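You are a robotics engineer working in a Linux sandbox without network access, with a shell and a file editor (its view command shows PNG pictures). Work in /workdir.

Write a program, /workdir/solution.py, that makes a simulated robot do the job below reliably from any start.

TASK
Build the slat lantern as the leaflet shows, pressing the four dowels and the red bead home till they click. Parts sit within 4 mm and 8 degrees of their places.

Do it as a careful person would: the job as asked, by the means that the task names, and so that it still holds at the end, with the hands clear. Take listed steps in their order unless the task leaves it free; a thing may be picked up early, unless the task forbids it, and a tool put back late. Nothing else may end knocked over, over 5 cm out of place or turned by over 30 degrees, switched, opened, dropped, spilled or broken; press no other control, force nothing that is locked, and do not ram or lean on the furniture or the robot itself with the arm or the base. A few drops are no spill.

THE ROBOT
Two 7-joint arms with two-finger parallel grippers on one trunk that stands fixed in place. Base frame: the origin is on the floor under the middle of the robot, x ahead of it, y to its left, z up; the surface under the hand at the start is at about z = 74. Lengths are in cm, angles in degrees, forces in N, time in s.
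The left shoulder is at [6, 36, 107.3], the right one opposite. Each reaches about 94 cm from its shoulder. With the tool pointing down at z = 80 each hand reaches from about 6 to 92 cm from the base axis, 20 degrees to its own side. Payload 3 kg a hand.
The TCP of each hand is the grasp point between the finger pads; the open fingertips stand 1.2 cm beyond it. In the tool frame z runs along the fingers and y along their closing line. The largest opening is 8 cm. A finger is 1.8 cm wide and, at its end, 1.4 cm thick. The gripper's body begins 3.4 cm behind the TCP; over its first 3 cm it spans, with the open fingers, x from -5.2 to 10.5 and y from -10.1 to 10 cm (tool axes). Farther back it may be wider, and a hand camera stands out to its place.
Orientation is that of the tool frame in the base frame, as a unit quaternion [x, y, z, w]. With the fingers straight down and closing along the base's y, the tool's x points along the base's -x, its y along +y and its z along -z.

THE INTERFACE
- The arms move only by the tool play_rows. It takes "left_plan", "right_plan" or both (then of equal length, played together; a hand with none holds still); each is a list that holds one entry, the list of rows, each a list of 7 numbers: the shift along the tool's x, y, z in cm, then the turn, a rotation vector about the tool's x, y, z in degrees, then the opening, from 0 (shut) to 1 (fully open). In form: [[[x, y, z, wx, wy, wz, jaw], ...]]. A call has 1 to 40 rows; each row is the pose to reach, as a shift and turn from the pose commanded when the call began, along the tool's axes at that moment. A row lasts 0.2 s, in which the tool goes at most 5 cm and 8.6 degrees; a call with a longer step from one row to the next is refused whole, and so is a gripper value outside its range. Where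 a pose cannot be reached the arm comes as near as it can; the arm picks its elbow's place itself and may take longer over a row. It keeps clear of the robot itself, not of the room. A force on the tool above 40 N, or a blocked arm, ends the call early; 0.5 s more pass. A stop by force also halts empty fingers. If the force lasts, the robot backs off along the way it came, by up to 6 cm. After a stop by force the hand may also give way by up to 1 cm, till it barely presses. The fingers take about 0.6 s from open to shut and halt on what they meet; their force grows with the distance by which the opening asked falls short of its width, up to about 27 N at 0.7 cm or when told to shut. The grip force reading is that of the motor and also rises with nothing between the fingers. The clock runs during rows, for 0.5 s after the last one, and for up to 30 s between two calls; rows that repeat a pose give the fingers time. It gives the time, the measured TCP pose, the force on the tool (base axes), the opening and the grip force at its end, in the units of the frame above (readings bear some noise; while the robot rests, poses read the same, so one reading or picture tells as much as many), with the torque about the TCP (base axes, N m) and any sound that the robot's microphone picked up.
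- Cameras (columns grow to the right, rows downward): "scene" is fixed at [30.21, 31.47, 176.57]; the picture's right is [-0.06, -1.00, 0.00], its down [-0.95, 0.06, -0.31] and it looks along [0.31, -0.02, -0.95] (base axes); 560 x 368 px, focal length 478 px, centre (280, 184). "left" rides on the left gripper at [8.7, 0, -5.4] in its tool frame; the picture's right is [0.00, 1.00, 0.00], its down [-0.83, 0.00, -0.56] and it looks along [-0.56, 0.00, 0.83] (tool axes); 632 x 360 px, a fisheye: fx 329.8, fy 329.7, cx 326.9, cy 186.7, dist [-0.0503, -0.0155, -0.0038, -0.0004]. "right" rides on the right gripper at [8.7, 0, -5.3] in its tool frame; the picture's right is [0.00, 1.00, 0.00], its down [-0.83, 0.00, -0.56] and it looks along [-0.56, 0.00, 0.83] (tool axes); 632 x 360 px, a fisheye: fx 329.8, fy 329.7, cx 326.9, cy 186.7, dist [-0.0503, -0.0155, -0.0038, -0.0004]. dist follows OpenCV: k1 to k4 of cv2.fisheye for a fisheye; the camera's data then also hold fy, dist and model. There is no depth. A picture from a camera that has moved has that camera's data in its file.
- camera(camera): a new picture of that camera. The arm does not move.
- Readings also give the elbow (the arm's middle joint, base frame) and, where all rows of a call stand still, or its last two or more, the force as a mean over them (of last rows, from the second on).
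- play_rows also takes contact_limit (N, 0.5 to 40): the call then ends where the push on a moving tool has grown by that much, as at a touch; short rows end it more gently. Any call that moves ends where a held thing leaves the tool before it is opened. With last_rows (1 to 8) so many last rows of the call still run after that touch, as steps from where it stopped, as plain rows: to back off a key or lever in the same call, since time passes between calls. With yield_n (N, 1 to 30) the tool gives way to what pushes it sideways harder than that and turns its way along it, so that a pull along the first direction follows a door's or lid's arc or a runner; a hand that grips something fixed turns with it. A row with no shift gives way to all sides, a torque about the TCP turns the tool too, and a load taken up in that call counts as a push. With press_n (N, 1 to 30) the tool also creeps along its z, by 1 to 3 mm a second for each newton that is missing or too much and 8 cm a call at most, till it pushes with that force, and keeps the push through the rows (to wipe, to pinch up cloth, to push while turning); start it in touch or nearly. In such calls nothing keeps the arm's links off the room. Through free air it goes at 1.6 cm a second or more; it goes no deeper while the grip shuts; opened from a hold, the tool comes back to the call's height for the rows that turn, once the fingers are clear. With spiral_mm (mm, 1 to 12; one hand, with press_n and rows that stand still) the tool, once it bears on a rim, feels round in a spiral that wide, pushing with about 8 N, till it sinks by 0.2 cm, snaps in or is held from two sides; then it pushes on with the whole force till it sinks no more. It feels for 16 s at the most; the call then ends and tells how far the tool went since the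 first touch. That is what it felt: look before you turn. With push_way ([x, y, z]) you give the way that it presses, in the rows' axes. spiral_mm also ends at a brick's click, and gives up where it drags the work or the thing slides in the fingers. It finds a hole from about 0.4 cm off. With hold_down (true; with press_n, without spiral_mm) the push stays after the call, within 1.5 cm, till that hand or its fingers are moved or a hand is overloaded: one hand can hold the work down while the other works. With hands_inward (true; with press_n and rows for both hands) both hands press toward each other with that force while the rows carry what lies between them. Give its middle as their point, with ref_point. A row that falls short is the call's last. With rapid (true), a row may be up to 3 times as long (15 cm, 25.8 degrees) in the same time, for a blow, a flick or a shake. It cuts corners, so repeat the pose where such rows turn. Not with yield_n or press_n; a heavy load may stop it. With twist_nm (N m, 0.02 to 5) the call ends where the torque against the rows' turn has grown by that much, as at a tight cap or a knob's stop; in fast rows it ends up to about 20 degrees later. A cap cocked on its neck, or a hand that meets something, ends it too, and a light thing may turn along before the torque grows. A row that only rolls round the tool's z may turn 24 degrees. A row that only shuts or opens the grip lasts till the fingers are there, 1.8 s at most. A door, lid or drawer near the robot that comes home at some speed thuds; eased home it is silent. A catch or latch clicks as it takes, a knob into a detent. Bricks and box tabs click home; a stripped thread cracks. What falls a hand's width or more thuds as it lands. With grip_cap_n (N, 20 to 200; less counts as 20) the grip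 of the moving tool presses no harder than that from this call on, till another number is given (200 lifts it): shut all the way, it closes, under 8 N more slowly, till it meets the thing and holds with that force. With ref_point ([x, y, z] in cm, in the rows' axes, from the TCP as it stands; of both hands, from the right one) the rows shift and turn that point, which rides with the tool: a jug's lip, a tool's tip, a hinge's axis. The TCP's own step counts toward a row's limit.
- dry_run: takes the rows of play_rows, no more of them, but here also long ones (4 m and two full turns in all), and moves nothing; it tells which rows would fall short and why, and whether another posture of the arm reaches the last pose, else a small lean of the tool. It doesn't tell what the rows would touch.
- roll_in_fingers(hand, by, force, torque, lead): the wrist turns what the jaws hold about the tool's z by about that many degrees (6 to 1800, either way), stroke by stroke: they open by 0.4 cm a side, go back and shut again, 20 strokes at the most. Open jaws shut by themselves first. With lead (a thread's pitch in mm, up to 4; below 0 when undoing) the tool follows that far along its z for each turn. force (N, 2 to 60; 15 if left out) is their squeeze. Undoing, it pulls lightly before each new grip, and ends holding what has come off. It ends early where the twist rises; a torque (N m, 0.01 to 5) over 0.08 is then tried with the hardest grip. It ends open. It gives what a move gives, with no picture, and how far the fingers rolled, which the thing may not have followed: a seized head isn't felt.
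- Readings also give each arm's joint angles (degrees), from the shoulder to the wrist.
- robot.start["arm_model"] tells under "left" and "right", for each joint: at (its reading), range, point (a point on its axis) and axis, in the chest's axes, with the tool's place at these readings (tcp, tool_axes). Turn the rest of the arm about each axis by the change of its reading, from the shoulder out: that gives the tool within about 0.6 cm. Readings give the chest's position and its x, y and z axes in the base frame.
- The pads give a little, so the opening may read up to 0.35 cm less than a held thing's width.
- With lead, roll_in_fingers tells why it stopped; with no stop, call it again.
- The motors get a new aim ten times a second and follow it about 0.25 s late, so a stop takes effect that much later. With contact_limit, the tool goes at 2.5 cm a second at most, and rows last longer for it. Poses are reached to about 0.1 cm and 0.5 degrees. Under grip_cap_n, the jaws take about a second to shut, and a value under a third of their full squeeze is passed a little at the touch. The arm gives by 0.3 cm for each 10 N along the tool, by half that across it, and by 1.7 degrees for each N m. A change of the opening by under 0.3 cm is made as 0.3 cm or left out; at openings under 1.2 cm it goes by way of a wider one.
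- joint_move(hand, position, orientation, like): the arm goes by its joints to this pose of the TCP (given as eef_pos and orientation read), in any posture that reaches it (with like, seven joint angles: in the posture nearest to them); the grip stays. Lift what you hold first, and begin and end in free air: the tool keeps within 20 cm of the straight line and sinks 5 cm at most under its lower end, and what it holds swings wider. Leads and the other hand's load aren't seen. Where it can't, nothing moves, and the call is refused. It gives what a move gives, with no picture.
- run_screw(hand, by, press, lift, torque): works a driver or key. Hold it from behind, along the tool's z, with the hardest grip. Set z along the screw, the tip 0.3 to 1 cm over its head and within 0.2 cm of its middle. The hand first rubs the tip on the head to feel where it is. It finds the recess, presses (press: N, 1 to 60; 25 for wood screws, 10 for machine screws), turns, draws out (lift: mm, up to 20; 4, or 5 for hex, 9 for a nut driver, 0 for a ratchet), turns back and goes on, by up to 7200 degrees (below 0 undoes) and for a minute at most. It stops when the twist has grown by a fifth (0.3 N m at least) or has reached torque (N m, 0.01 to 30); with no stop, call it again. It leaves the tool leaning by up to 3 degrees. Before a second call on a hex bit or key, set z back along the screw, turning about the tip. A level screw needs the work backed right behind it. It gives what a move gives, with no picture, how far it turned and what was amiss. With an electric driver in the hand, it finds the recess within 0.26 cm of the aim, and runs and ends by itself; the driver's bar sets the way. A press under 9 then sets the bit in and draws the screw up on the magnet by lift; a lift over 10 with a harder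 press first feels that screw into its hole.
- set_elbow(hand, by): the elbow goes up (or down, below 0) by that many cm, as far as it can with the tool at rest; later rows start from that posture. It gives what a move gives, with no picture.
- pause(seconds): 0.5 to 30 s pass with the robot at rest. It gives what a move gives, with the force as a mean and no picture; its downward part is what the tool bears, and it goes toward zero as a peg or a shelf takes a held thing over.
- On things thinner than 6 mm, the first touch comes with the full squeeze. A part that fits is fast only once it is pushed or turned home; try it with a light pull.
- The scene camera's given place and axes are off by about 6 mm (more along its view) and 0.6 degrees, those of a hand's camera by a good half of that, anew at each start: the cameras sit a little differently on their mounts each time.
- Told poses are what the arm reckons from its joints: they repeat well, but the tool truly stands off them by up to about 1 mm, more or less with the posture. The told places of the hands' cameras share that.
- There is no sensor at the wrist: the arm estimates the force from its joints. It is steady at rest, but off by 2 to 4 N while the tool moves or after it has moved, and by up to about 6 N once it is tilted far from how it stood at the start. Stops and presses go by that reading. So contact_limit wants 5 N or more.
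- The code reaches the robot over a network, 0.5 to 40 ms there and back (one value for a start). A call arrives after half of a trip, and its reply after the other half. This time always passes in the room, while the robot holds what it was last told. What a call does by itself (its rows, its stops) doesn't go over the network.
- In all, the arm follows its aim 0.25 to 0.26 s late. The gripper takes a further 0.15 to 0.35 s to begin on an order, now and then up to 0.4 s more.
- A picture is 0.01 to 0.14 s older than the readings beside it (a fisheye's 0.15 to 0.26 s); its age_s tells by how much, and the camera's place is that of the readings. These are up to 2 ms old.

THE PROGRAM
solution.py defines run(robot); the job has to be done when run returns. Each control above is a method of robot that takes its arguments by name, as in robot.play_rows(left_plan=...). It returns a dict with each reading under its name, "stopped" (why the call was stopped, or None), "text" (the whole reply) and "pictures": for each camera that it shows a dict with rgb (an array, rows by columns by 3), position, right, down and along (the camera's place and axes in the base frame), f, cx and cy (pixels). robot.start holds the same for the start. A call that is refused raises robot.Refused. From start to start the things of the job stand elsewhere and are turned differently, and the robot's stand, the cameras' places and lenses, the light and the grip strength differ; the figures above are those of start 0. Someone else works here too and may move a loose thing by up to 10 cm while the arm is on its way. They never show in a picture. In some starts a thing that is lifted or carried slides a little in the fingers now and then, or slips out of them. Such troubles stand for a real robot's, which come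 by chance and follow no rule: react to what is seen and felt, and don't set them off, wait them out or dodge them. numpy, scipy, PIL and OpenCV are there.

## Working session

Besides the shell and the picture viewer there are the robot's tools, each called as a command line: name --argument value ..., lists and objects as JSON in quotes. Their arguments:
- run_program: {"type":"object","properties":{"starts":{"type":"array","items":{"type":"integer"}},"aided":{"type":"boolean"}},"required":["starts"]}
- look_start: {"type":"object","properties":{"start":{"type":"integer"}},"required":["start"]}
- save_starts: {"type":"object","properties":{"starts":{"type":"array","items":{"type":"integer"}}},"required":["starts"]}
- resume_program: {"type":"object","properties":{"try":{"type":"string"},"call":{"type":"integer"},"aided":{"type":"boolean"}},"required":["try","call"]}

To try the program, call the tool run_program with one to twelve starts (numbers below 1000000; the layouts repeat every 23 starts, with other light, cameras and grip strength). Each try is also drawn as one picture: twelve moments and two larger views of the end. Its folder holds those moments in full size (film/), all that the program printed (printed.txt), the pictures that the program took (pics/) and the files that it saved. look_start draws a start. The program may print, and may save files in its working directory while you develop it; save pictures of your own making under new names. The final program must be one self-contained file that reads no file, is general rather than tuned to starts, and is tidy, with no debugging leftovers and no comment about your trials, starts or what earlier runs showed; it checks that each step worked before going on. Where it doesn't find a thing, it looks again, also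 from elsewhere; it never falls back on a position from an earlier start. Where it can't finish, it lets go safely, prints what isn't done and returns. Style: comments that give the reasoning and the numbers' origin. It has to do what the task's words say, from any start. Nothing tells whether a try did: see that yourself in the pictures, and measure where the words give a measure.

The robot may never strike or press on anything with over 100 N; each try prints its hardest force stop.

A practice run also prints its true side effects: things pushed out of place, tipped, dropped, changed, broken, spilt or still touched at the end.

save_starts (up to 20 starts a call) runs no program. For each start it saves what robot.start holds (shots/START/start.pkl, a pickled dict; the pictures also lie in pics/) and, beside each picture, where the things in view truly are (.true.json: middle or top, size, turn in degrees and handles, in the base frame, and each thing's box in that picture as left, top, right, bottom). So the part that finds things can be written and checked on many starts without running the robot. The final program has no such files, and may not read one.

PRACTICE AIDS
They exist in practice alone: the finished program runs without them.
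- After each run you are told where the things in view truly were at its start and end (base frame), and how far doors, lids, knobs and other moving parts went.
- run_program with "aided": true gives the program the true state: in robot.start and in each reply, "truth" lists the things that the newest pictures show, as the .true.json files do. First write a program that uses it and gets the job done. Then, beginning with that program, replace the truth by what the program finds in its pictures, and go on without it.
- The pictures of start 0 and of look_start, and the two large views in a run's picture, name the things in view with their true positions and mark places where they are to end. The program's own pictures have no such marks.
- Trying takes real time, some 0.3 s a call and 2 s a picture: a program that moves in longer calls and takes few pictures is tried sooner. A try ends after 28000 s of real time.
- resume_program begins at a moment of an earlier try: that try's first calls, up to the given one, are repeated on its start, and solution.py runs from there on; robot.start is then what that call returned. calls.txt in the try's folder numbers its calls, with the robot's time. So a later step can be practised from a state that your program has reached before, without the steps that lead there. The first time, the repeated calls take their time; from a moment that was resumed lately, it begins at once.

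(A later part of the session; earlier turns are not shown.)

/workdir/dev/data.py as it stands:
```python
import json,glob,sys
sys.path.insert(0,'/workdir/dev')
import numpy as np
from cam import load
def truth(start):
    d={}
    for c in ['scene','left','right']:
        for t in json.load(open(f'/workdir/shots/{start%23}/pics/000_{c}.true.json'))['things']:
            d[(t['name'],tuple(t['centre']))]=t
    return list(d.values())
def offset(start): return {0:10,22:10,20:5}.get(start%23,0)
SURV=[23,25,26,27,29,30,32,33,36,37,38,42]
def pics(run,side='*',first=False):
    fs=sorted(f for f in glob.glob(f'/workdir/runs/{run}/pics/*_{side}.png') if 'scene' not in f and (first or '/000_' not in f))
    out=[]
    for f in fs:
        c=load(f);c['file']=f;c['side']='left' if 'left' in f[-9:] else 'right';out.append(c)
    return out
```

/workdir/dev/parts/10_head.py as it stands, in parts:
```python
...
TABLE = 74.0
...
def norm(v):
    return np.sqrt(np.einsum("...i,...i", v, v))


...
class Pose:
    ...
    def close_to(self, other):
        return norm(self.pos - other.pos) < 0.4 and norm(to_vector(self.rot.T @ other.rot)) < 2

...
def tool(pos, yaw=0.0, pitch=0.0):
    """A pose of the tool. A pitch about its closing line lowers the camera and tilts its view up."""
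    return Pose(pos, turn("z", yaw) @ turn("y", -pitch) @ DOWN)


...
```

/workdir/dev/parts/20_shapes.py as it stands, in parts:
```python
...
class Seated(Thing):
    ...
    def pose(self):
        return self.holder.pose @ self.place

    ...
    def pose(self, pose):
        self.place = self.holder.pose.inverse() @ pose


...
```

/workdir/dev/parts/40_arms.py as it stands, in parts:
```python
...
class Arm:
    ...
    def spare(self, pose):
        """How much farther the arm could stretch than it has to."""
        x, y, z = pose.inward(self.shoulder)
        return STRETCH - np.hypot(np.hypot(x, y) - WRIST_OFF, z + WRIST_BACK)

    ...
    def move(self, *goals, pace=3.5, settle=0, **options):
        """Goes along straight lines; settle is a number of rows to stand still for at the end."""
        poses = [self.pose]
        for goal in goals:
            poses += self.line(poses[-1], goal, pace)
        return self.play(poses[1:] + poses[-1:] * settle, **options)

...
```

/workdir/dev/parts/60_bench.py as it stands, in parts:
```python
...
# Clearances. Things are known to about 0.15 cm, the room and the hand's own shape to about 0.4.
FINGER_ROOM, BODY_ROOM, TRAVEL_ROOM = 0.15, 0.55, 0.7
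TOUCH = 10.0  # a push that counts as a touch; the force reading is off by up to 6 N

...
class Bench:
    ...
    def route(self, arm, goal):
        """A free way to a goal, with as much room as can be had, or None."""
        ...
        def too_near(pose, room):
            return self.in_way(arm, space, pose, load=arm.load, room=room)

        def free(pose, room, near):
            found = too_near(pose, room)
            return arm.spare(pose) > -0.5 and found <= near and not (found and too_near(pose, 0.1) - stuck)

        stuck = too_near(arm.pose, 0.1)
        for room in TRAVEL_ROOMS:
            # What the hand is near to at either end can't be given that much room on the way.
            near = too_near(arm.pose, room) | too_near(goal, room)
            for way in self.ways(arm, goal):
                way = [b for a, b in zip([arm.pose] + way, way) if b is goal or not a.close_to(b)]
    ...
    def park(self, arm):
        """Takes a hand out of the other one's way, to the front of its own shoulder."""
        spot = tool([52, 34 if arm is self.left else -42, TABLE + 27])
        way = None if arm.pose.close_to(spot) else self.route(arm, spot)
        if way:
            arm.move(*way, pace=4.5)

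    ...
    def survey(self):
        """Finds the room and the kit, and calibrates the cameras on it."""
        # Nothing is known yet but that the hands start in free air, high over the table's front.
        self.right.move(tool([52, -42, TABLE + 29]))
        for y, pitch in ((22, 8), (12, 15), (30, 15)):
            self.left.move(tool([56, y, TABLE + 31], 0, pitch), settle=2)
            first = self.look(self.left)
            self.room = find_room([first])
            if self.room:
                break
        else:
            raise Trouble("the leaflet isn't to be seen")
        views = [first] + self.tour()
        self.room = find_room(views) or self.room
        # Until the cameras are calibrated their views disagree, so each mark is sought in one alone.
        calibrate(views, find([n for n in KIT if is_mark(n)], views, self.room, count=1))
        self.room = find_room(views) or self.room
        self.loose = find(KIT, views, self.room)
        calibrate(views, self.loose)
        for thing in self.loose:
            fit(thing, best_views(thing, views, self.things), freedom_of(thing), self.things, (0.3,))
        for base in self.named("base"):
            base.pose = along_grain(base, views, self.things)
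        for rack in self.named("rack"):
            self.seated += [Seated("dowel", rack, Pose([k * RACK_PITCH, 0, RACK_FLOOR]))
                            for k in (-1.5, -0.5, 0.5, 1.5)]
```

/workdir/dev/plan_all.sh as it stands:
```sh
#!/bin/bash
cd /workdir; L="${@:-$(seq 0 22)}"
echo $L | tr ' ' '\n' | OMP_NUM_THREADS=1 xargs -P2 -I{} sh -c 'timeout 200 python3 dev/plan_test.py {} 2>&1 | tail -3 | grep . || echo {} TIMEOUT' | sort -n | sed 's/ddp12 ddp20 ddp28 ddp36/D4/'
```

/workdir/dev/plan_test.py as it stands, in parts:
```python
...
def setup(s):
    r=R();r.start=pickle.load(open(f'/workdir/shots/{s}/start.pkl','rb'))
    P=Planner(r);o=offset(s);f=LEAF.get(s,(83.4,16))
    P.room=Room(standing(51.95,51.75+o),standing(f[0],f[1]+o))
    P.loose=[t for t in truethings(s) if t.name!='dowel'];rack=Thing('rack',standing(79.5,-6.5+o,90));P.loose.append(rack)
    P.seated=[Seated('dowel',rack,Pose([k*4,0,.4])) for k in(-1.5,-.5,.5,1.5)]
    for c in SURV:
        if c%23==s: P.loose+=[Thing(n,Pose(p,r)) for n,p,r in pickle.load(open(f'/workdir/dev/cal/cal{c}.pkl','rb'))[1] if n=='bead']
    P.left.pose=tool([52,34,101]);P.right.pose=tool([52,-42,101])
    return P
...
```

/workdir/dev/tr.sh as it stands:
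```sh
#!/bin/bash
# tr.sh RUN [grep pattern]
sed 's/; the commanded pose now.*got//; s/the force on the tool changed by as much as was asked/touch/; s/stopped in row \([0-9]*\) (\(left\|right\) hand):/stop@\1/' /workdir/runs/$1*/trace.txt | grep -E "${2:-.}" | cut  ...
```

```bash
cd /workdir && cat dev/parts/70_grips.py dev/parts/75_plan.py dev/parts/80_hands.py
```

```text
# ---------------------------------------------------------------------------------------------
# Grips and places
# ---------------------------------------------------------------------------------------------
# For each kind: its width between the fingers, and how high over its foot the fingertips stay.
# They have to clear the ring (tea light) and the plate (roof); shade and dowel are held at the top.
GRIPS = {"slat": (SLAT_WIDE, 0.3), "light": (2 * LIGHT_RADIUS, 0.95), "shade": (2 * SHADE_RADIUS, 4.2),
         "dowel": (2 * DOWEL_RADIUS, 7.6), "roof": (2 * KNOB_RADIUS, 0.9), "bead": (2 * BEAD_RADIUS, 0.3)}
PAD = 0.45  # the point of the pads, beyond the TCP, that is put on the thing's axis
HOVER = 6.5  # a hand looks from this high over its grip; a whole slat is in view from there

Grip = namedtuple("Grip", "cost pose opening pitch offset")


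def grips(thing, arm):
    """The ways in which an arm could reach and grip a thing, the plainest first.

    The closing line is always level. A pitch about it adds reach and takes the hand away from what
    stands beside the thing; so does a grip off a slat's middle.
    """
    width, floor = GRIPS[thing.kind]
    bearing = heading(thing.pose.pos - arm.shoulder)
    if thing.kind == "slat":
        yaws, offsets = thing.pose.yaw + np.array([0, 180]), (0, -1, 1, -2, 2, -3, 3, -4, 4)
    else:
        yaws, offsets = bearing + np.arange(0, 360, 15), (0,)
    found = []
    for yaw, offset, pitch in itertools.product(yaws, offsets, (0, *range(-44, 45, 8))):
        lean = np.radians(abs(pitch))
        height = floor + (TIP - PAD) * np.cos(lean) + 0.9 * np.sin(lean)
        pose = tool(thing.pose.outward([offset, 0, height]), yaw, pitch) @ Pose([0, 0, -PAD])
        if arm.reaches(pose):
            cost = abs(pitch) / 12 + 0.8 * abs(offset) + abs(wrap(yaw - bearing)) / 70
            cost += max(0, 2 - arm.spare(pose)) / 2
            found += [Grip(cost + extra, pose, width + 2 * gap, pitch, offset)
                      for gap, extra in ((0.75, 0), (0.4, 0.4), (0.25, 1.5))]
    return sorted(found, key=lambda grip: grip.cost)


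def touches(thing, arm, side):
    """The ways to put the shut fingertips on top of a flat part, in order to slide it.

    The hand is 20 cm wide along its closing line but thin across it, so that it gets to a slat that
    lies too near to the wall to be gripped. A slat would roll over unless the fingertips bear on
    it near its trailing edge, which is on this side (1 or -1) of its y axis.
    """
    found = []
    for yaw, pitch in itertools.product(range(0, 360, 10), range(-32, 41, 8)):
        if thing.kind == "slat":
            covered = 1.4 * abs(np.cos(np.radians(yaw))) if pitch else 0.9
            spots = [(x, side * max(0.7 - covered, 0), SLAT_HIGH) for x in (0, -2, 2, -3.5, 3.5, -4.7, 4.7)]
        else:
            spots = [(x, y, ROOF_HIGH) for x, y in ((-4, 0), (4, 0), (0, -4), (0, 4))]
        for spot in spots:
            tips = tool(thing.pose.outward(spot), thing.pose.yaw + yaw, pitch)
            pose = tips @ Pose([-0.9 * np.sign(pitch), 0, -TIP])  # tilted, they bear with one edge
            if arm.reaches(pose):
                cost = abs(pitch) / 12 + abs(spot[0]) / 4 + abs(wrap(yaw, 90)) / 30
                found.append(Grip(cost, pose, 0.0, pitch, spot[0]))
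    return sorted(found, key=lambda grip: grip.cost)


def held(thing, pose):
    """The thing in the frame of the tool that grips it, with its y axis along the closing line if it is round."""
    own = pose.inverse() @ thing.pose
    if thing.is_round:
        own = frame(own.pos, own.rot[:, 2], np.cross([0, 1, 0], own.rot[:, 2]))
    if thing.kind == "light":  # over the dark base its lower edge shows, while its top lies in shadow
        return Thing(thing.name, own, [Round([(0, LIGHT_RADIUS - 0.1), (0.1, LIGHT_RADIUS), (0.9, LIGHT_RADIUS)],
                                             "white"), post(LIGHT_RADIUS, 0.9, LIGHT_HIGH)])
    return Thing(thing.name, own)


def approach(pose):
    """The way to a grip, along the fingers; the thing is in the middle of the picture all along it."""
    return [pose @ Pose([0, 0, -HOVER * share]) for share in (1, 0.6, 0.3, 0)]


def lift_off(arm, pose):
    """The way up from a grip: straight, till a dowel is out of its hole, then as the reach allows."""
    return [pose.lifted(2.6), arm.drawn_in(pose.lifted(5))]


def places(name, done):
    """Where the next part of this name may go, in the base's frame; done lists the parts there."""
    kind, top = name.split()[-1], BASE_HIGH
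    if kind == "dowel":
        spots = [standing(x, y, 0, top - DOWEL_SUNK) for x in (-HOLE, HOLE) for y in (-HOLE, HOLE)]
    elif kind == "slat":
        # The lowest pair lies along the base's grain, each further one across the one before.
        layer = LAYERS.index(name.split()[0])
        spots = [standing(0, 0, 90 * layer, top + layer * SLAT_HIGH) @ Pose([0, y, 0]) for y in (-HOLE, HOLE)]
    else:
        top += {"roof": len(LAYERS) * SLAT_HIGH, "bead": len(LAYERS) * SLAT_HIGH + KNOB_TOP}.get(kind, 0)
        spots = [standing(0, 0, 0, top)]
    return [s for s in spots if not any(t.name == name and norm(t.place.pos - s.pos) < 3 for t in done)]


def turns_of(thing):
    """The turns about its axis that leave a thing looking the same."""
    step = 15 if thing.is_round else 90 if thing.kind == "roof" else 180
    return [Pose(rot=turn("z", yaw)) for yaw in range(0, 360, step)]


DOWEL_TOP = BASE_HIGH - DOWEL_SUNK + DOWEL_LONG


def entry(name):
    """How high over the base's foot a part is when it begins to engage, and when it is let go.

    A slat is let go on the dowels as soon as the inner finger comes to the shade's rim.
    """
    kind, seat = name.split()[-1], places(name, [])[0].pos[2]
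    if kind == "slat":
        return DOWEL_TOP, BASE_HIGH + SHADE_HIGH
    return {"light": BASE_HIGH + RING_HIGH, "shade": BASE_HIGH + FLAME_TOP, "dowel": BASE_HIGH,
            "roof": DOWEL_TOP, "bead": seat + PIN_TOP - KNOB_TOP}[kind], seat


def upright(pose):
    """The pose, stood straight by the shortest turn."""
    return Pose(pose.pos, from_vector(swing(pose.rot[:, 2], UP)) @ pose.rot)
# ---------------------------------------------------------------------------------------------
# Planning
# ---------------------------------------------------------------------------------------------
# A way to get at a thing. Its action is to "build" it in (the goal is a place on the base), to "shift"
# it (to a pose on the table) or to "slide" it (by a stroke); blockers have to be moved first.
Option = namedtuple("Option", "cost arm thing action grip goal blockers")


class Planner(Bench):
    """Chooses grips, places and what to move first."""

    @property
    def base(self):
        return self.named("base")[0]

    def lantern(self):
        """The room that the finished lantern takes."""
        return Thing("lantern", self.base.pose, [block(SLAT_LONG, SLAT_LONG, DOWEL_TOP)])

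    def movable(self, things):
        return all(t in self.loose and t.kind in GRIPS for t in things)

    def blockers(self, arm, space, poses, width):
        """The parts in the way of these poses, or None if something is that can't be moved."""
        found = set()
        for pose in poses:
            found |= self.in_way(arm, space, pose, width)
            if arm.spare(pose) < -0.5 or not self.movable(found):
                return None
        return found

    def best_place(self, arm, load, room=None):
        """The place on the lantern, turned as suits the hand, where a load can go; or None."""
        space, (engage, release) = self.space(), entry(load.name)
        opening = GRIPS[load.kind][0] + 0.8
        # The far places come first, so that the hand never has to lean over what it has built.
        spots = sorted(places(load.name, self.on(self.base)),
                       key=lambda s: -norm(self.base.pose.outward(s.pos) - arm.shoulder))
        for spot in spots:
            ends = [(spot @ t, self.base.pose @ spot @ t @ load.pose.inverse()) for t in turns_of(load)]
            for place, end in sorted(ends, key=lambda e: abs(arm.roll(e[1]) + ROLL_MIDDLE)):
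                poses = [end.lifted(z - place.pos[2]) for z in (release, engage + 1.5)]
                if all(arm.reaches(p) and not self.in_way(arm, space, p, opening, room=room) for p in poses):
                    return place
        return None

    def spots(self, thing):
        """Poses on the table where a thing would be easy for the left hand to take, the best first.

        Best are those in the middle of the front, with room for a finger all round.
        """
        space = self.space(without=[thing], also=[self.lantern()])
        parts, found = Space([t for t in self.things if t is not thing], []), []
        yaws = (0,) if thing.is_round else (0, 90)
        for x, y, yaw in itertools.product(np.arange(3, 30, 1.5), np.arange(-69, -8, 1.5), yaws):
            laid = thing.at(self.room.corner @ standing(x, y, yaw, 0))
            if self.room.on_table(laid.pose.outward(laid.bounds), 0.6).all() and not parts.touched(laid, 1.2):
                cost = abs(x - 10) + abs(y + 40) / 2 + yaw / 12 + 30 * len(parts.touched(laid, 2.4))
                found.append((cost + 100 * (norm(laid.pose.pos - thing.pose.pos) < 6), laid))
        for _, laid in sorted(found, key=lambda f: f[0]):
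            if any(self.blockers(self.left, space, approach(g.pose), g.opening) == set()
                   for g in grips(laid, self.left)[:18] if g.cost < 3):
                yield laid.pose

    def free_spot(self, arm, load, spots):
        """The first of the spots, turned as suits the hand, where it can put the load down; or None."""
        other, opening = self.other(arm), GRIPS[load.kind][0] + 0.8
        space = self.space(also=other.body(other.rest))
        for spot in spots:
            ends = [(spot @ t, spot @ t @ load.pose.inverse()) for t in turns_of(load)]
            for pose, end in sorted(ends, key=lambda e: abs(arm.roll(e[1]) + ROLL_MIDDLE)):
                poses = approach(end)[::-1] + [end.lifted(3)]
                if all(arm.reaches(p) and not self.in_way(arm, space, p, opening) for p in poses):
                    return pose
        return None

    def grip_options(self, thing, arm, action):
        """The options by a grip, up to the first that nothing is in the way of."""
        space, ends, tried, spots = self.space(), {}, [], None
        for grip in grips(thing, arm):
            if action == "build" and (abs(grip.offset) > 2 or grip.cost > 7):
                continue
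            poses = approach(grip.pose)[::-1] + lift_off(arm, grip.pose)
            blockers = self.blockers(arm, space, poses, grip.opening)
            if blockers is None or thing in blockers or any(b <= blockers for b in tried):
                continue
            load = held(thing, grip.pose)
            key = (grip.pitch, round(load.pose.pos[0], 1))
            if action == "shift" and spots is None:
                spots = list(itertools.islice(self.spots(thing), 40))
            if key not in ends:
                ends[key] = self.best_place(arm, load) if action == "build" else self.free_spot(arm, load, spots)
            if ends[key]:
                tried.append(blockers)
                yield Option(grip.cost + 5 * (action != "build"), arm, thing, action, grip, ends[key], blockers)
                if not blockers:
                    return

    def strokes(self, thing, arm):
        """Strokes that take a flat part to where it can be gripped, each with the parts in its way."""
        rest = self.space(without=[thing], also=[self.lantern()])
        for way in ((0, -1), (-1, -1), (-1, 0), (-1, 1), (0, 1)):
            way, swept, tried = unit(np.array([*way, 0])), set(), []
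            for length in np.arange(1, 16):
                end = thing.at(thing.pose.shifted(way * length))
                swept |= rest.touched(end, 0.4) - {self.room.table}
                if not self.movable(swept) or not self.room.on_table(end.corners()).all():
                    break
                # A part may lag behind the fingers, so a grip has to be free a little earlier, too.
                for grip in [g for g in grips(end, arm) if g.cost < 5][:40]:
                    poses = [grip.pose, grip.pose.shifted(-0.6 * way), approach(grip.pose)[0]]
                    blockers = self.blockers(arm, rest, poses, grip.opening)
                    if blockers is not None and not any(b <= swept | blockers for b in tried):
                        tried.append(swept | blockers)
                        yield way * length, swept | blockers
                if any(b <= swept for b in tried):
                    break

    def slide_options(self, thing, arm):
        """The options by sliding, for a slat or the roof."""
        rest, starts = self.space(without=[thing]), {}
        for side in (1, -1):
            checked = ((grip, self.blockers(arm, rest, approach(grip.pose)[::-1], 0))
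                       for grip in touches(thing, arm, side))
            starts[side] = list(itertools.islice((c for c in checked if c[1] is not None), 30))
        for stroke, in_front in self.strokes(thing, arm) if starts[1] or starts[-1] else ():
            for grip, above in starts[-1 if stroke @ thing.pose.rot[:, 1] > 0 else 1]:
                poses = [grip.pose.shifted(stroke * share) for share in (0.25, 0.5, 0.75, 1.1)]
                along = self.blockers(arm, rest, poses + [poses[-1].lifted(4)], 0)
                if along is not None and all(arm.reaches(p) for p in poses):
                    yield Option(5 + grip.cost + norm(stroke) / 4, arm, thing, "slide", grip, stroke,
                                 in_front | above | along)
                    if above | along <= in_front:
                        break

    def options(self, things, build):
        """The options for some things, the best first. The plain ones spare the search for others."""
        arms = (self.left, self.right)
        loose = [t for t in things if t in self.loose]
        searches = [
            (o for t in things if build for o in self.grip_options(t, self.left, "build")),
            (o for t in things if t not in loose for o in self.grip_options(t, self.right, "build")),
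            (o for t in loose for o in self.grip_options(t, self.left, "shift")),
            (o for t in loose for o in self.grip_options(t, self.right, "shift")),
            (o for t in loose if t.kind in ("slat", "roof") for arm in arms for o in self.slide_options(t, arm))]
        found = []
        for search in searches:
            found += search
            if any(not o.blockers for o in found):
                break
        return sorted(found, key=lambda o: o.cost + 8 * len(o.blockers))

    def first_move(self, things, build, waiting=frozenset(), known=None):
        """What to do first in order to get at one of the things, or None.

        waiting are the things that wait for these to be moved; known keeps the options found.
        """
        known = {} if known is None else known
        key = (tuple(things), build)
        if key not in known:
            known[key] = self.options(things, build)
        for option in known[key]:
            if not option.blockers:
                return option
            if option.blockers & waiting or len(waiting) >= 3:
                continue
            moves = [self.first_move([b], False, waiting | {option.thing}, known) for b in option.blockers]
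            if all(moves):
                return min(moves, key=lambda move: move.cost)
        return None

    def hemmed_in(self, thing):
        """Whether a part lies so near to the base that the growing lantern would bar every grip."""
        if norm(thing.pose.pos - self.base.pose.pos) > 20 or thing.kind not in ("slat", "roof", "bead"):
            return False
        space = self.space(without=self.seated, also=[self.lantern()])
        return all(self.blockers(self.left, space, approach(g.pose), g.opening) is None
                   for g in grips(thing, self.left) if g.cost < 5)
# ---------------------------------------------------------------------------------------------
# Handling parts
# ---------------------------------------------------------------------------------------------
class Handler(Planner):
    """Picks parts up, lines them up with the lantern and puts them down."""

    def scene(self):
        """All that can hide something from a camera."""
        return [*self.things, self.room.leaflet, *(a.carried() for a in (self.left, self.right) if a.load)]

    def refit(self, thing, view):
        """Fits a standing thing to a new picture; tells whether it was found there."""
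        before = thing.pose
        riders = [t for t in self.on(thing) if t.kind in ("dowel", "roof")]
        score = fit(thing, [view], freedom_of(thing), self.scene(), riders=riders)
        trace("refit", thing.name, score, thing.pose.pos - before.pos, wrap(thing.pose.yaw - before.yaw))  # DEV
        if score < 0.45:
            thing.pose = before
        return score >= 0.45

    def come_to(self, option):
        """Looks at a thing from just above it, and puts the fingers round it (or behind it)."""
        arm, thing, grip = option.arm, option.thing, option.grip
        own = thing.pose.inverse() @ grip.pose
        arm.set_fingers(grip.opening)
        self.travel(arm, approach(grip.pose)[0])
        view = self.look(arm)
        found = self.refit(getattr(thing, "holder", thing), view)
        snap("pick " + thing.name, [view], [thing])  # DEV
        if not found:
            raise Trouble(f"the {thing.name} isn't where it was")
        way = approach(thing.pose @ own)
        stopped = arm.move(way[1], way[-1], pace=0.5, contact_limit=TOUCH)
        trace("down", stopped, arm.pose.pos - way[-1].pos, arm.force, arm.joints)  # DEV
        if not arm.pose.close_to(way[-1]):
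            arm.move(way[0])
            raise Trouble(f"something is in the way at the {thing.name}")

    def pick(self, option):
        arm, thing = option.arm, option.thing
        self.come_to(option)
        load = held(thing, arm.pose)
        load.pose.pos[1] = 0.0  # the fingers draw it to their middle
        arm.set_fingers(0, grip_cap_n=20 if thing.kind == "shade" else 200)
        trace("gripped", thing.name, arm.width, arm.force, load.pose)  # DEV
        if not holds(arm, load):
            self.let_go(arm, option.grip.opening)
            raise Trouble(f"the fingers missed the {thing.name}")
        (self.loose if thing in self.loose else self.seated).remove(thing)
        arm.load = load
        stopped = arm.move(*lift_off(arm, arm.pose), pace=1.2)
        trace("lifted", stopped, arm.width, arm.force)  # DEV

    def let_go(self, arm, opening):
        """Opens the fingers and draws them back along themselves."""
        arm.set_fingers(opening)
        arm.load = None
        arm.move(arm.drawn_in(approach(arm.pose)[0]), pace=2)

    def see_load(self, arm, views):
        """Finds how the load sits in the fingers. The pads leave it free in their own plane only."""
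        if not holds(arm, arm.load):
            raise Trouble(f"the {arm.load.name} has slipped out of the fingers")
        load = arm.carried()
        freedom = (1, 0.1, 1, 0.6, 8, 0 if load.is_round else 3 if load.kind == "roof" else 0.6)
        score = fit(load, views, freedom, [], (1.0, 0.5, 0.25, 0.15))
        trace("load", load.name, score, arm.carried().pose.inverse() @ load.pose)  # DEV
        if score < 0.1:
            raise Trouble(f"the {load.name} isn't seen as it should sit in the fingers")
        arm.load = load.at(arm.pose.inverse() @ load.pose)

    def post_witness(self, arm):
        """Puts the other hand where it sees the load from the side; tells whether that could be done."""
        witness, target = self.other(arm), arm.carried().middle
        side = heading(arm.pose.rot[:, 1])
        side += 180 * (np.sin(np.radians(side)) * witness.sign > 0)
        for swerve, far, high in itertools.product((0, -20, 20, -35, 35), (24, 29), (17, 22)):
            place = target * [1, 1, 0] + UP * (TABLE + high) - far * turn("z", side + swerve)[:, 0]
            spot = tool(place, side + swerve, 14)
            if self.route(witness, spot):
                witness.set_fingers(8)
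                self.travel(witness, spot)
                return True
        return False

    def register(self, view):
        """Ties a view to the base as the other camera sees it, so that their errors drop out."""
        view.told, grey = view.pose, view.camera.grey
        view.camera = Camera()
        view.camera.grey = grey
        for reach in (0.6, 0.3):
            edges = [Edges(t, view, reach, self.scene()) for t in (self.base, *self.on(self.base))
                     if t.kind in ("base", "dowel", "roof")]
            adjust(edges, {}, [view.camera])
        trace("register", agreement(edges), view.camera.mount)  # DEV
        return view

    def over(self, arm, place, height):
        """The tool's pose that holds the load over a place on the base, with its foot at a height."""
        return (self.base.pose @ place).lifted(height - place.pos[2]) @ arm.load.pose.inverse()

    def aim(self, arm, place):
        """Lines the load up just over its place. Both are seen in one picture, and so alike in error."""
        height = entry(arm.load.name)[0] + 0.8
        self.travel(arm, self.over(arm, place, height))
        witnessed = arm.load.kind == "dowel" and self.post_witness(arm)
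        for _ in range(4):
            views = [self.look(arm)]
            if not self.refit(self.base, views[0]):
                raise Trouble("the base isn't where it was")
            if witnessed:
                views.append(self.register(self.look(self.other(arm))))
            self.see_load(arm, views)
            snap("aim " + arm.load.name, views, [arm.carried(), self.base, *self.on(self.base)])  # DEV
            goal = self.over(arm, place, height)
            settled = arm.pose.close_to(goal)
            trace("aim", goal.pos - arm.pose.pos, to_vector(goal.rot @ arm.pose.rot.T))  # DEV
            arm.move(goal, pace=1, settle=0 if settled else 2)
            if settled:
                return
        raise Trouble(f"the {arm.load.name} can't be lined up")

    def lower(self, arm, goal, limit=7.0):
        """Goes down gently till it touches; gives how far short of the goal it ended."""
        stopped = arm.move(goal, pace=0.25, contact_limit=limit)
        trace("lower", stopped, arm.pose.pos - goal.pos, arm.force, arm.width)  # DEV
        return arm.pose.pos[2] - goal.pos[2]


def holds(arm, load):
    """Whether the opening is that of the load; the pads give by up to 0.35."""
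    return -0.5 < arm.width - GRIPS[load.kind][0] < 0.25
```

```bash
cd /workdir && ls dev/exp; cat dev/exp/e3.py dev/exp/e4.py; cat dev/lib.py; ls runs
```

```text
e1.py
e2.py
e3.py
e4.py
survey0.py
def heard(a): return re.findall(r"heard: (.*)", a.text)
def run(robot):
    b = Handler(Spy(robot)); L = b.left
    restore(b, "/workdir/runs/012_start9/state0136.pkl")
    b.park(b.right)
    red = max(b.named("red slat"), key=lambda t: t.pose.pos[1])
    def again():
        v = b.look(L); rest = [t for t in b.loose if t is not red]
        f = find(["red slat"], [v], b.room, rest); trace("now", [t.pose.pos for t in f], f[0].pose.yaw); red.pose = f[0].pose
    def at(back=0): return tool(red.pose.pos + UP * (SLAT_HIGH + TIP) + [0, back, 0], 90, 0)
    L.set_fingers(3)
    b.travel(L, approach(at())[0]); again()
    for deep, back, way, kw in ((.1, 0, -1, {}), (.2, 0, 1, {}), (.15, .6, -1, {}), (0, -.6, 1, dict(press_n=4)), (.15, 0.3, -1.5, {})):
        p = at(back)
        L.move(p.lifted(.6), pace=2, settle=2); f0 = L.force
        s = L.move(p.lifted(-0.5), pace=0.1, contact_limit=5); trace("touch", s, L.pose.pos - p.pos, L.force - f0)
        p = L.pose.lifted(-deep)
        s = L.move(p, p.shifted([0, 2 * way, 0]), pace=0.4, **kw); trace("drag", deep, back, kw, s, L.pose.pos - p.pos, L.force - f0)
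        snap("mid", [b.look(L)], [])
        p = L.pose.lifted(-.03)
        s = L.move(p.shifted([0, 2 * way, 0]), pace=0.4, **kw); trace("drag", s, L.pose.pos - p.pos, L.force - f0)
        L.move(approach(L.pose)[0], settle=2); again()
    keep(b)
    for name in ("red slat", "red slat", "orange slat", "orange slat"):
        o = b.choose(b.named(name), True); trace(o.action, o.grip.pitch, o.grip.offset, o.blockers)
        b.pick(o)
        place = b.best_place(L, b.space(), L.load)
        b.aim(L, place)
        short = b.lower(L, b.over(L, place, entry(name)[1]))
        trace("at", b.base.pose.inverse() @ L.carried().pose)
        snap("in", [b.look(L)], [L.carried()])
        if short > 0.5: return
        b.seated.append(Seated(name, b.base, place))
        L.set_fingers(2.6); trace(heard(L))
        b.let_go(L, 2.6); L.play([L.pose] * 2)
        snap("out", [b.look(L)], b.on(b.base))
        keep(b)
def run(robot):
    b = Handler(Spy(robot)); L = b.left
    restore(b, "/workdir/runs/012_start9/state0136.pkl")
    b.park(b.right)
    red = max(b.named("red slat"), key=lambda t: t.pose.pos[1])
    def again():
        v = b.look(L); rest = [t for t in b.loose if t is not red]
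        f = find(["red slat"], [v], b.room, rest); trace("now", [t.pose.pos for t in f], f and f[0].pose.yaw); snap("now", [v], f)
        if f: red.pose = f[0].pose
    def at(back, pitch): return tool(red.pose.pos + UP * SLAT_HIGH + [0, back, 0], 90, pitch) @ Pose([-.9 * np.sign(pitch), 0, -TIP])
    L.set_fingers(0)
    b.travel(L, approach(at(0, 0))[0]); again()
    for pitch, back, way in ((16, .6, -1), (0, 0, 1), (16, .3, -1), (0, 0, 1), (8, 0, -1), (0, 0, 1), (16, 0, -1), (0, 0, 1), (22, 0.3, -1)):
        p = at(back, pitch)
        L.move(p.lifted(.6), pace=2, settle=2); f0 = L.force
        s = L.move(p.lifted(-0.5), pace=0.1, contact_limit=5); trace("touch", s, L.pose.pos - p.pos, L.force - f0)
        p = L.pose.lifted(-.12)
        s = L.move(p, p.shifted([0, 3 * way, 0]), pace=0.4); trace("drag", pitch, back, s, L.pose.pos - p.pos, L.force - f0)
        if way < 0: snap("mid", [b.look(L)], [])
        L.move(approach(L.pose)[0], settle=2); again()
import glob,sys
sys.path.insert(0,'/workdir/dev')
for _f in sorted(glob.glob('/workdir/dev/parts/*.py')): exec(compile(open(_f).read(),_f,'exec'))
from data import truth,offset,SURV,pics
from PIL import Image
np.set_printoptions(precision=3,suppress=True,linewidth=200)
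NOM=Pose([8.66,0,-5.29],np.array([[0,1,0],[-0.8272,0,-0.5619],[-0.5619,0,0.8272]]).T)
def mkview(c,cams,width=8):
    v=View(c,cams[c['side']]); tool=v.told@NOM.inverse()
    v.hands=[fingers(width,0.2).at(tool)]; v.file=c['file']; return v
def truethings(s):
    out=[]
    for t in truth(s):
        n=t['name'].replace('lantern ','').replace('battery ','').replace('cut bottle ','')
        out.append(Thing(n,standing(t['centre'][0],t['centre'][1],t['yaw'],t['foot_top_z'][0])))
    return out
def draw(view,things,k=2,edges=(),others=()):
    im=cv2.resize(view.rgb.astype(np.uint8),None,fx=k,fy=k,interpolation=cv2.INTER_CUBIC)
    for t in things:
        for s in t.solids:
            p,n=outline(s,t.pose,view,3);P=t.pose.outward(p);P=P[view.shows(P,[o for o in others if o is not t])]
            for u in view.project(P): cv2.circle(im,tuple(((u+.5)*k-.5).round().astype(int)),0 if k<2 else 1,(0,255,255),-1)
    for e in edges:
        if e.view is view:
            for u in e.pixels: cv2.circle(im,tuple(((u+.5)*k-.5).round().astype(int)),1,(255,0,255),-1)
    return im
def crop(view,im,P,k,r=100):
    u=((view.project(P)+.5)*k).astype(int);im=np.pad(im,((r,r),(r,r),(0,0)));u=np.clip(u,0,[im.shape[1]-2*r,im.shape[0]-2*r]);return im[u[1]:u[1]+2*r,u[0]:u[0]+2*r]
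def sheet(ims,cols,path='/workdir/v/a.png',rot=True):
    ims=[i[::-1,::-1] if rot else i for i in ims];h=max(i.shape[0] for i in ims);w=max(i.shape[1] for i in ims)
    W=np.zeros((h*((len(ims)+cols-1)//cols),w*cols,3),np.uint8)
    for k,i in enumerate(ims): W[k//cols*h:k//cols*h+i.shape[0],k%cols*w:k%cols*w+i.shape[1]]=i
    Image.fromarray(W).save(path)
import pickle
def calibrated(s):
    m,T=pickle.load(open(f'/workdir/dev/cal/cal{s}.pkl','rb'))
    cams={'left':Camera(),'right':Camera()}
    for k in cams: cams[k].mount=m[k]
    return cams,[mkview(c,cams) for c in pics(f'007_start{s}')],[Thing(n,Pose(p,r)) for n,p,r in T]
def rect(v,pose,hx,hy,res):
    X,Y=np.meshgrid(np.arange(-hx,hx,1/res),np.arange(-hy,hy,1/res))
    return sample(v.rgb,v.project(pose.outward(np.stack([X,Y,0*X],-1)))).astype(np.uint8).copy()
def side(v,p,hx,z0,z1,res,grid=1,yaw=None):
    """vertical plane through p facing the camera, with a cm grid"""
    d=np.array(p,float)-v.pose.pos;a=heading(d)-90 if yaw is None else yaw;u=turn('z',a)[:,0]
    X,Z=np.meshgrid(np.arange(-hx,hx,1/res),np.arange(z1,z0,-1/res))
    im=sample(v.rgb,v.project(np.array(p,float)+X[...,None]*u+Z[...,None]*UP)).astype(np.uint8).copy()
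    for x in np.arange(-int(hx),hx,grid): im[::4,int(round((x+hx)*res))%im.shape[1]]=(0,255,255)
    for z in np.arange(0,z1,grid): im[int(round((z1-z)*res))%im.shape[0],::4]=(0,255,255)
    return im
def vray(v,uv):
    d=(np.array(uv,float)-v.centre)/v.focal;td=norm(d);th=td
    for _ in range(20): th=td/np.polyval([*v.lens[::-1],1],th*th)
    return v.pose.rot@np.r_[np.sin(th)*d/td,np.cos(th)]
def vtri(obs):
    A=np.zeros((3,3));b=np.zeros(3)
    for v,uv in obs:
        d=vray(v,uv);M=np.eye(3)-np.outer(d,d);A+=M;b+=M@v.pose.pos
    return np.linalg.solve(A,b)
def vonz(v,uv,z):
    d=vray(v,uv);return v.pose.pos+d*(z-v.pose.pos[2])/d[2]
import json,os
def ld(f):
    c=json.load(open(f[:-4]+'.json'));c['rgb']=np.array(Image.open(f).convert('RGB'));c['file']=f;c['side']='left' if 'left' in os.path.basename(f) else 'right';return c
def state(path):
    st=pickle.load(open(path,'rb'));cams={'left':Camera(),'right':Camera()}
    for k,m in zip(cams,st['mounts']): cams[k].mount,cams[k].grey=m[0],m[1]
    return st,cams
def runpics(run,side='*'): return sorted(glob.glob(f'/workdir/runs/{run}/pics/*_{side}.png'))
003_start5
004_start1
005_start1
006_start1
007_start23
007_start25
007_start26
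007_start27
007_start29
007_start30
007_start32
007_start33
007_start36
007_start37
007_start38
007_start42
008_start9
009_start9
010_start9
011_start9
012_start9
013_start9
014_start9
015_start9
```

View /workdir/start0/pics/000_scene.png

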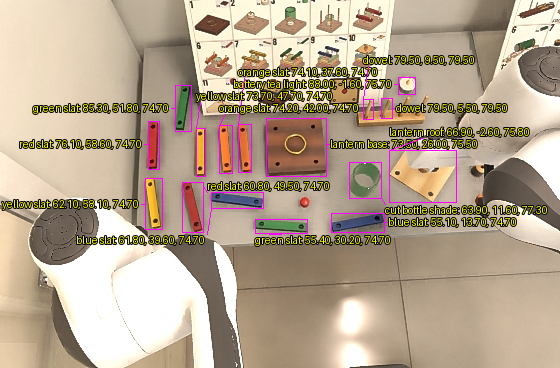

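```bash
cd /workdir && python3 - <<'E'
import re
p='dev/parts/60_bench.py';s=open(p).read()
s=s.replace('''FINGER_ROOM, BODY_ROOM, TRAVEL_ROOM = 0.15, 0.55, 0.7
''','''FINGER_ROOM, BODY_ROOM = 0.15, 0.55
TRAVEL_ROOMS = (2.0, 0.7, 0.35)  # in free moves the arm lags and cuts corners, so more is better
''')
s=s.replace('''            found = too_near(pose, room)
            return arm.spare(pose) > -0.5 and found <= near and not (found and too_near(pose, 0.1) - stuck)

        stuck = too_near(arm.pose, 0.1)
''','''            found = too_near(pose, room)
            if arm.spare(pose) < -0.5 or not found <= near:
                return False
            rising = norm((pose.pos - arm.pose.pos)[:2]) < 0.5 and pose.pos[2] >= arm.pose.pos[2]
            return not found or too_near(pose, 0.1) <= (touching if rising else set())

        touching = too_near(arm.pose, 0.1)
''')
s=s.replace('''        spot = tool([52, 34 if arm is self.left else -42, TABLE + 27])
        way = None if arm.pose.close_to(spot) else self.route(arm, spot)
''','''        way = None if arm.pose.close_to(arm.rest) else self.route(arm, arm.rest)
''')
s=s.replace('''self.right.move(tool([52, -42, TABLE + 29]))''','''self.right.move(self.right.rest)''')
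open(p,'w').write(s)
E
sed -i 's/P.left.pose=tool(\[52,34,101\]);P.right.pose=tool(\[52,-42,101\])/P.left.pose=P.left.rest;P.right.pose=P.right.rest/' dev/plan_test.py
time dev/plan_all.sh
```

```text
0 12s NONE(tea light@[(88.0, -1.6)]) hem SHIFT:os hem SHIFT:os . . ddp4 ddp12 ddp12 . SLIDE[-5 -5]:rs . . . . SLIDE[ 0 -5]:ys . . gsp20 . . .
1 24s . hem SHIFT:os hem SHIFT:bso-3 . D4 . SLIDE[ 0 -2]:gs SHIFT:gs SLIDE[ 0 -6]:rs . . . . SLIDE[ 0 -4]:ys . . . . . .
2 14s tlp4 hem SHIFT:oso1 hem SHIFT:bso2 . D4 . rsp4 . oso-1 . SLIDE[ 0 -5]:ys . gsp4 gsp-20o-1 . . .
3 13s . hem SHIFT:bso-3 . D4 . . . . SLIDE[ 0 -5]:yso2 . SLIDE[-4 -4]:ys yso-1 . . . . .
4 17s tlp-4 hem SHIFT:os hem SHIFT:bso1 . D4 . SHIFT:gso-3 SLIDE[ 0 -4]:rso-2 . . . . SLIDE[ 0 -5]:yso2 . . . . . SHIFT:rrRp-44 .
5 17s tlp20 . D4 . SHIFT:gs SLIDE[ 0 -5]:rs . . SLIDE[ 0 -1]:os . . SLIDE[ 0 -3]:ys . . . . bsp-44o-1 .
6 15s SHIFT:tlRp4 . hem SHIFT:bso1 SHIFT:ssRp36 . D4 . SHIFT:gs SLIDE[ 0 -3]:rs . . osp12o-2 . SLIDE[ 0 -5]:yso2 . . . . . .
7 15s . hem SHIFT:rs hem SHIFT:bsp-4o-2 . D4 . SHIFT:gs SLIDE[ 0 -4]:rs . . osp-4 . . . . . . .
8 14s . hem SHIFT:bs . D4 . SHIFT:gs SLIDE[ 0 -4]:rso-2 . . . . SLIDE[ 0 -5]:ys . . . . . .
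9 11s . hem SLIDE[-9  0]:bs . D4 . SLIDE[ 0 -5]:rs . . . . ysp-4 . SLIDE[-1 -1]:gso4.7 SHIFT:gsp4o4 . . . .
10 8s tlp12 . D4 . . . oso2 . SLIDE[ 0 -6]:ysp16 . . SLIDE[-1  0]:gsp8 gsp-4 . bsp28o-2 .
11 22s . hem SHIFT:os hem SHIFT:bso-2 . D4 . SHIFT:gs SLIDE[ 0 -3]:rs . . . . SLIDE[ 0 -6]:yso4.7 . . . . . .
12 14s . hem SHIFT:bsp4o-2 . D4 . SHIFT:gs SLIDE[ 0 -5]:rs . . . . SLIDE[ 0 -4]:ys . . . . . rrp4
13 16s . hem SHIFT:bs hem SHIFT:os . D4 . SLIDE[ 0 -5]:rs . . . . SLIDE[ 0 -5]:yso3.5 . . NONE(green slat@[(87.8, 45.2)])
14 8s . hem SHIFT:bsp-4 . D4 . . . . . SLIDE[ 0 -4]:ys . . SLIDE[-2  0]:gs . . . .
15 11s . . D4 . SHIFT:gs SLIDE[ 0 -5]:rs . . . . SLIDE[ 0 -5]:ys . . . . . .
16 16s . hem SHIFT:bs hem SHIFT:os hem SHIFT:os . D4 . SLIDE[ 0 -4]:rs . . . . SLIDE[ 0 -4]:yso2 . . gsp28o1 . . .
17 10s . . D4 . SHIFT:gs SLIDE[ 0 -4]:rs . . oso1 . SLIDE[ 0 -5]:ys . . . . bso2 rrp4
18 18s . hem SHIFT:bs . D4 . SHIFT:gs SLIDE[-6 -6]:rsp24 . . . . SLIDE[ 0 -5]:yso3.5 . . . . . .
19 19s SHIFT:tlRp4 . hem SHIFT:os hem SHIFT:bso2 . D4 . SHIFT:gs SLIDE[ 0 -3]:rs . . . . SLIDE[ 0 -5]:yso2 . . . . bsp-12 .
20 19s . hem SHIFT:bs hem SHIFT:osp-4 . ddp4 ddp12 ddp20 ddp20 . SHIFT:gs SLIDE[ 0 -3]:rs . . . . SLIDE[ 0 -5]:ys . . . . . .
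21 14s . hem SHIFT:bs . D4 . SHIFT:gsp12o-3 SLIDE[ 0 -6]:rs rsp4 . . . SLIDE[ 0 -4]:ys . . . . . SHIFT:rrRp-36 .
22 11s tlp12 hem SHIFT:bs . . ddp4 ddp12 ddp12 . . . SHIFT:gs SLIDE[-9  0]:osp16o4.7 osp12o1 . SLIDE[ 0 -5]:ys . . . . . .
real	2m57.890s
user	5m42.654s
sys	0m0.922s
```

```bash
cd /workdir && cat dev/exp/e2.py; grep -n -A16 "press_n" runs/012_start9/replies.txt | grep -v "right_\|chest\|elbow\|joint" | cut -c1-330 | head -70; dev/tr.sh 012_start9 "load|lower|press|register|gripped" 200 | head -50
```

```text
def heard(a): return re.findall(r"heard: (.*)", a.text), [l for l in a.text.split("\n") if not re.match(r"left|right|chest|time|heard", l)]
def run(robot):
    b = Handler(Spy(robot)); L = b.left
    restore(b, "/workdir/runs/012_start9/state0136.pkl")
    b.park(b.right)
    red = max(b.named("red slat"), key=lambda t: t.pose.pos[1])
    p = tool(red.pose.pos + UP * (SLAT_HIGH + TIP + 0.1), red.pose.yaw + 90, 0)
    L.set_fingers(3)
    b.travel(L, approach(p)[0]); v = b.look(L); b.refit(red, v); snap("drag", [v], [red])
    p = tool(red.pose.pos + UP * (SLAT_HIGH + TIP + 0.1), red.pose.yaw + 90, 0)
    s = L.move(p.lifted(1), p.lifted(-0.5), pace=0.3, contact_limit=6); trace("touch", s, L.pose, L.force)
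    s = L.move(L.pose.shifted([0, -5.5, 0]), pace=0.6, press_n=8, push_way=list(map(float, L.pose.rot.T @ -UP))); trace("drag", s, L.pose, L.force, heard(L))
    red.pose = red.pose.shifted([0, -5.5, 0])
    L.move(approach(L.pose)[0], settle=2); v = b.look(L); b.refit(red, v); snap("dragged", [v], [red])
    keep(b)
    for name in ("red slat", "red slat", "orange slat", "orange slat"):
        o = b.choose(b.named(name), True); trace(o.action, o.grip.pitch, o.grip.offset, o.blockers)
        b.pick(o)
        place = b.best_place(L, b.space(), L.load)
        b.aim(L, place)
        short = b.lower(L, b.over(L, place, entry(name)[1]))
        trace("at", b.base.pose.inverse() @ L.carried().pose)
        snap("in", [b.look(L)], [L.carried()])
        if short > 0.5: return
        b.seated.append(Seated(name, b.base, place))
        L.set_fingers(2.6); trace(heard(L))
        b.let_go(L, 2.6); L.play([L.pose] * 2)
        snap("out", [b.look(L)], b.on(b.base))
        keep(b)
253:[97] play_rows {'press_n': 30, 'push_way': [0.33548281381449196, -0.0008352799886497883, 0.9420459563855957]}
254-time_s: 170.0
255-left_eef_pos: [79.24, 19.02, 84.0]
256-left_orientation: [0.124, 0.977, -0.023, 0.173]
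257-left_wrist_force: [0.0, -1.0, 27.4]
258-left_mean force: [0.96, -1.29, 18.51]
259-left_ft_torque: [0.03, 0.52, 0.18]
260-left_width: 0.8
261-left_finger_force: 36.1
--
609:[117] play_rows {'press_n': 30, 'push_way': [0.48031492127467945, 0.0025710307214180245, 0.8770923361892566], 'spiral_mm': 3}
610-time_s: 207.4
611-left_eef_pos: [70.51, 10.08, 84.45]
612-left_orientation: [0.12, 0.963, -0.023, 0.241]
613-left_wrist_force: [3.1, -1.2, -1.5]
614-left_mean force: [1.71, -0.5, 11.03]
615-left_ft_torque: [0.08, 0.22, 0.24]
616-left_width: 0.7
617-left_finger_force: 36.0
--
945:[134] play_rows {'press_n': 30, 'push_way': [0.5947981402936706, 0.009136592051164918, 0.8038231739561144]}
946-time_s: 244.4
947-left_eef_pos: [70.28, 18.99, 84.11]
948-left_orientation: [0.121, 0.939, -0.048, 0.317]
949-left_wrist_force: [-1.0, -3.4, 30.0]
950-left_mean force: [-0.24, -3.41, 19.49]
951-left_ft_torque: [-0.04, 0.36, 0.23]
952-left_width: 0.73
953-left_finger_force: 35.4
--
1206:[146] play_rows {'press_n': 8, 'push_way': [0.14102934429850644, 0.0008995493257877851, 0.9900050074912465]}
1207-time_s: 282.5
1208-left_eef_pos: [74.55, 41.69, 75.33]
1209-left_orientation: [0.71, -0.701, -0.052, -0.052]
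1210-left_wrist_force: [2.9, 8.7, 6.7]
1211-left_ft_torque: [0.17, 0.42, -0.17]
1212-left_width: 3.0
1213-left_finger_force: 0.3
[88] gripped dowel 0.80 [ 2.3 -1.4 -2.1] (2.92,0.00,8.50 r[   0.  -160.1    0.1])
[94] register 0.86 [ 0.46 -0.39 -0.08 -0.59 -0.53  0.36]
[94] load dowel 0.75 (-0.08,-0.08,-0.11 r[ 0.  -0.4  0. ])
[96] lower stop@8 touch [-0.03 -0.02  1.6 ] [ 2.6 -1.9 -0.3] 0.80
[97] press 30 (4.73,4.31,0.90 r[ -0.1  -0.6 -15. ]) [ 0.  -1.  27.4] (['snap'], [])
[105] gripped dowel 0.79 [ 3.1 -1.3 -1.9] (4.16,0.00,8.03 r[   0. -152.    0.])
[111] register 0.80 [-0.13 -0.45 -0.3  -0.44  0.05 -0.31]
[111] load dowel 0.84 (-0.05,-0.04,-0.49 r[ 0.2  0.7 -0. ])
[114] register 0.79 [-0.05 -0.44 -0.27 -0.45  0.01 -0.25]
[114] load dowel 0.84 (-0.02,-0.03,-0.02 r[0.1 0.  0. ])
[116] lower stop@9 touch [ 0.01 -0.03  1.3 ] [ 2.4 -1.3 -0.2] 0.70
[117] press 30 (-4.35,-4.35,0.90 r[  1.1   0.6 -15.1]) [ 3.1 -1.2 -1.5] (['snap'], ['the left tool went since the first touch: [0.09, -0.12, -0.85]', 'stops so far: 1, the hardest at 40 N', 'stop@8 it
[125] gripped dowel 0.74 [ 3.3  0.2 -1.9] (5.12,0.00,7.58 r[   0.  -144.1    0. ])
[131] register 0.86 [ 0.74 -0.25 -0.25 -0.46 -1.01  0.49]
[131] load dowel 0.83 (-0.14,-0.07,-0.11 r[ 0.1  0.5 -0. ])
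[133] lower stop@8 touch [-0.02 -0.    1.64] [ 3.  -2.9  0.2] 0.73
[134] press 30 (-4.20,4.17,0.87 r[ -0.8  -0.9 -15.1]) [-1.  -3.4 30. ] (['snap'], ['stops so far: 1, the hardest at 40 N'])
```

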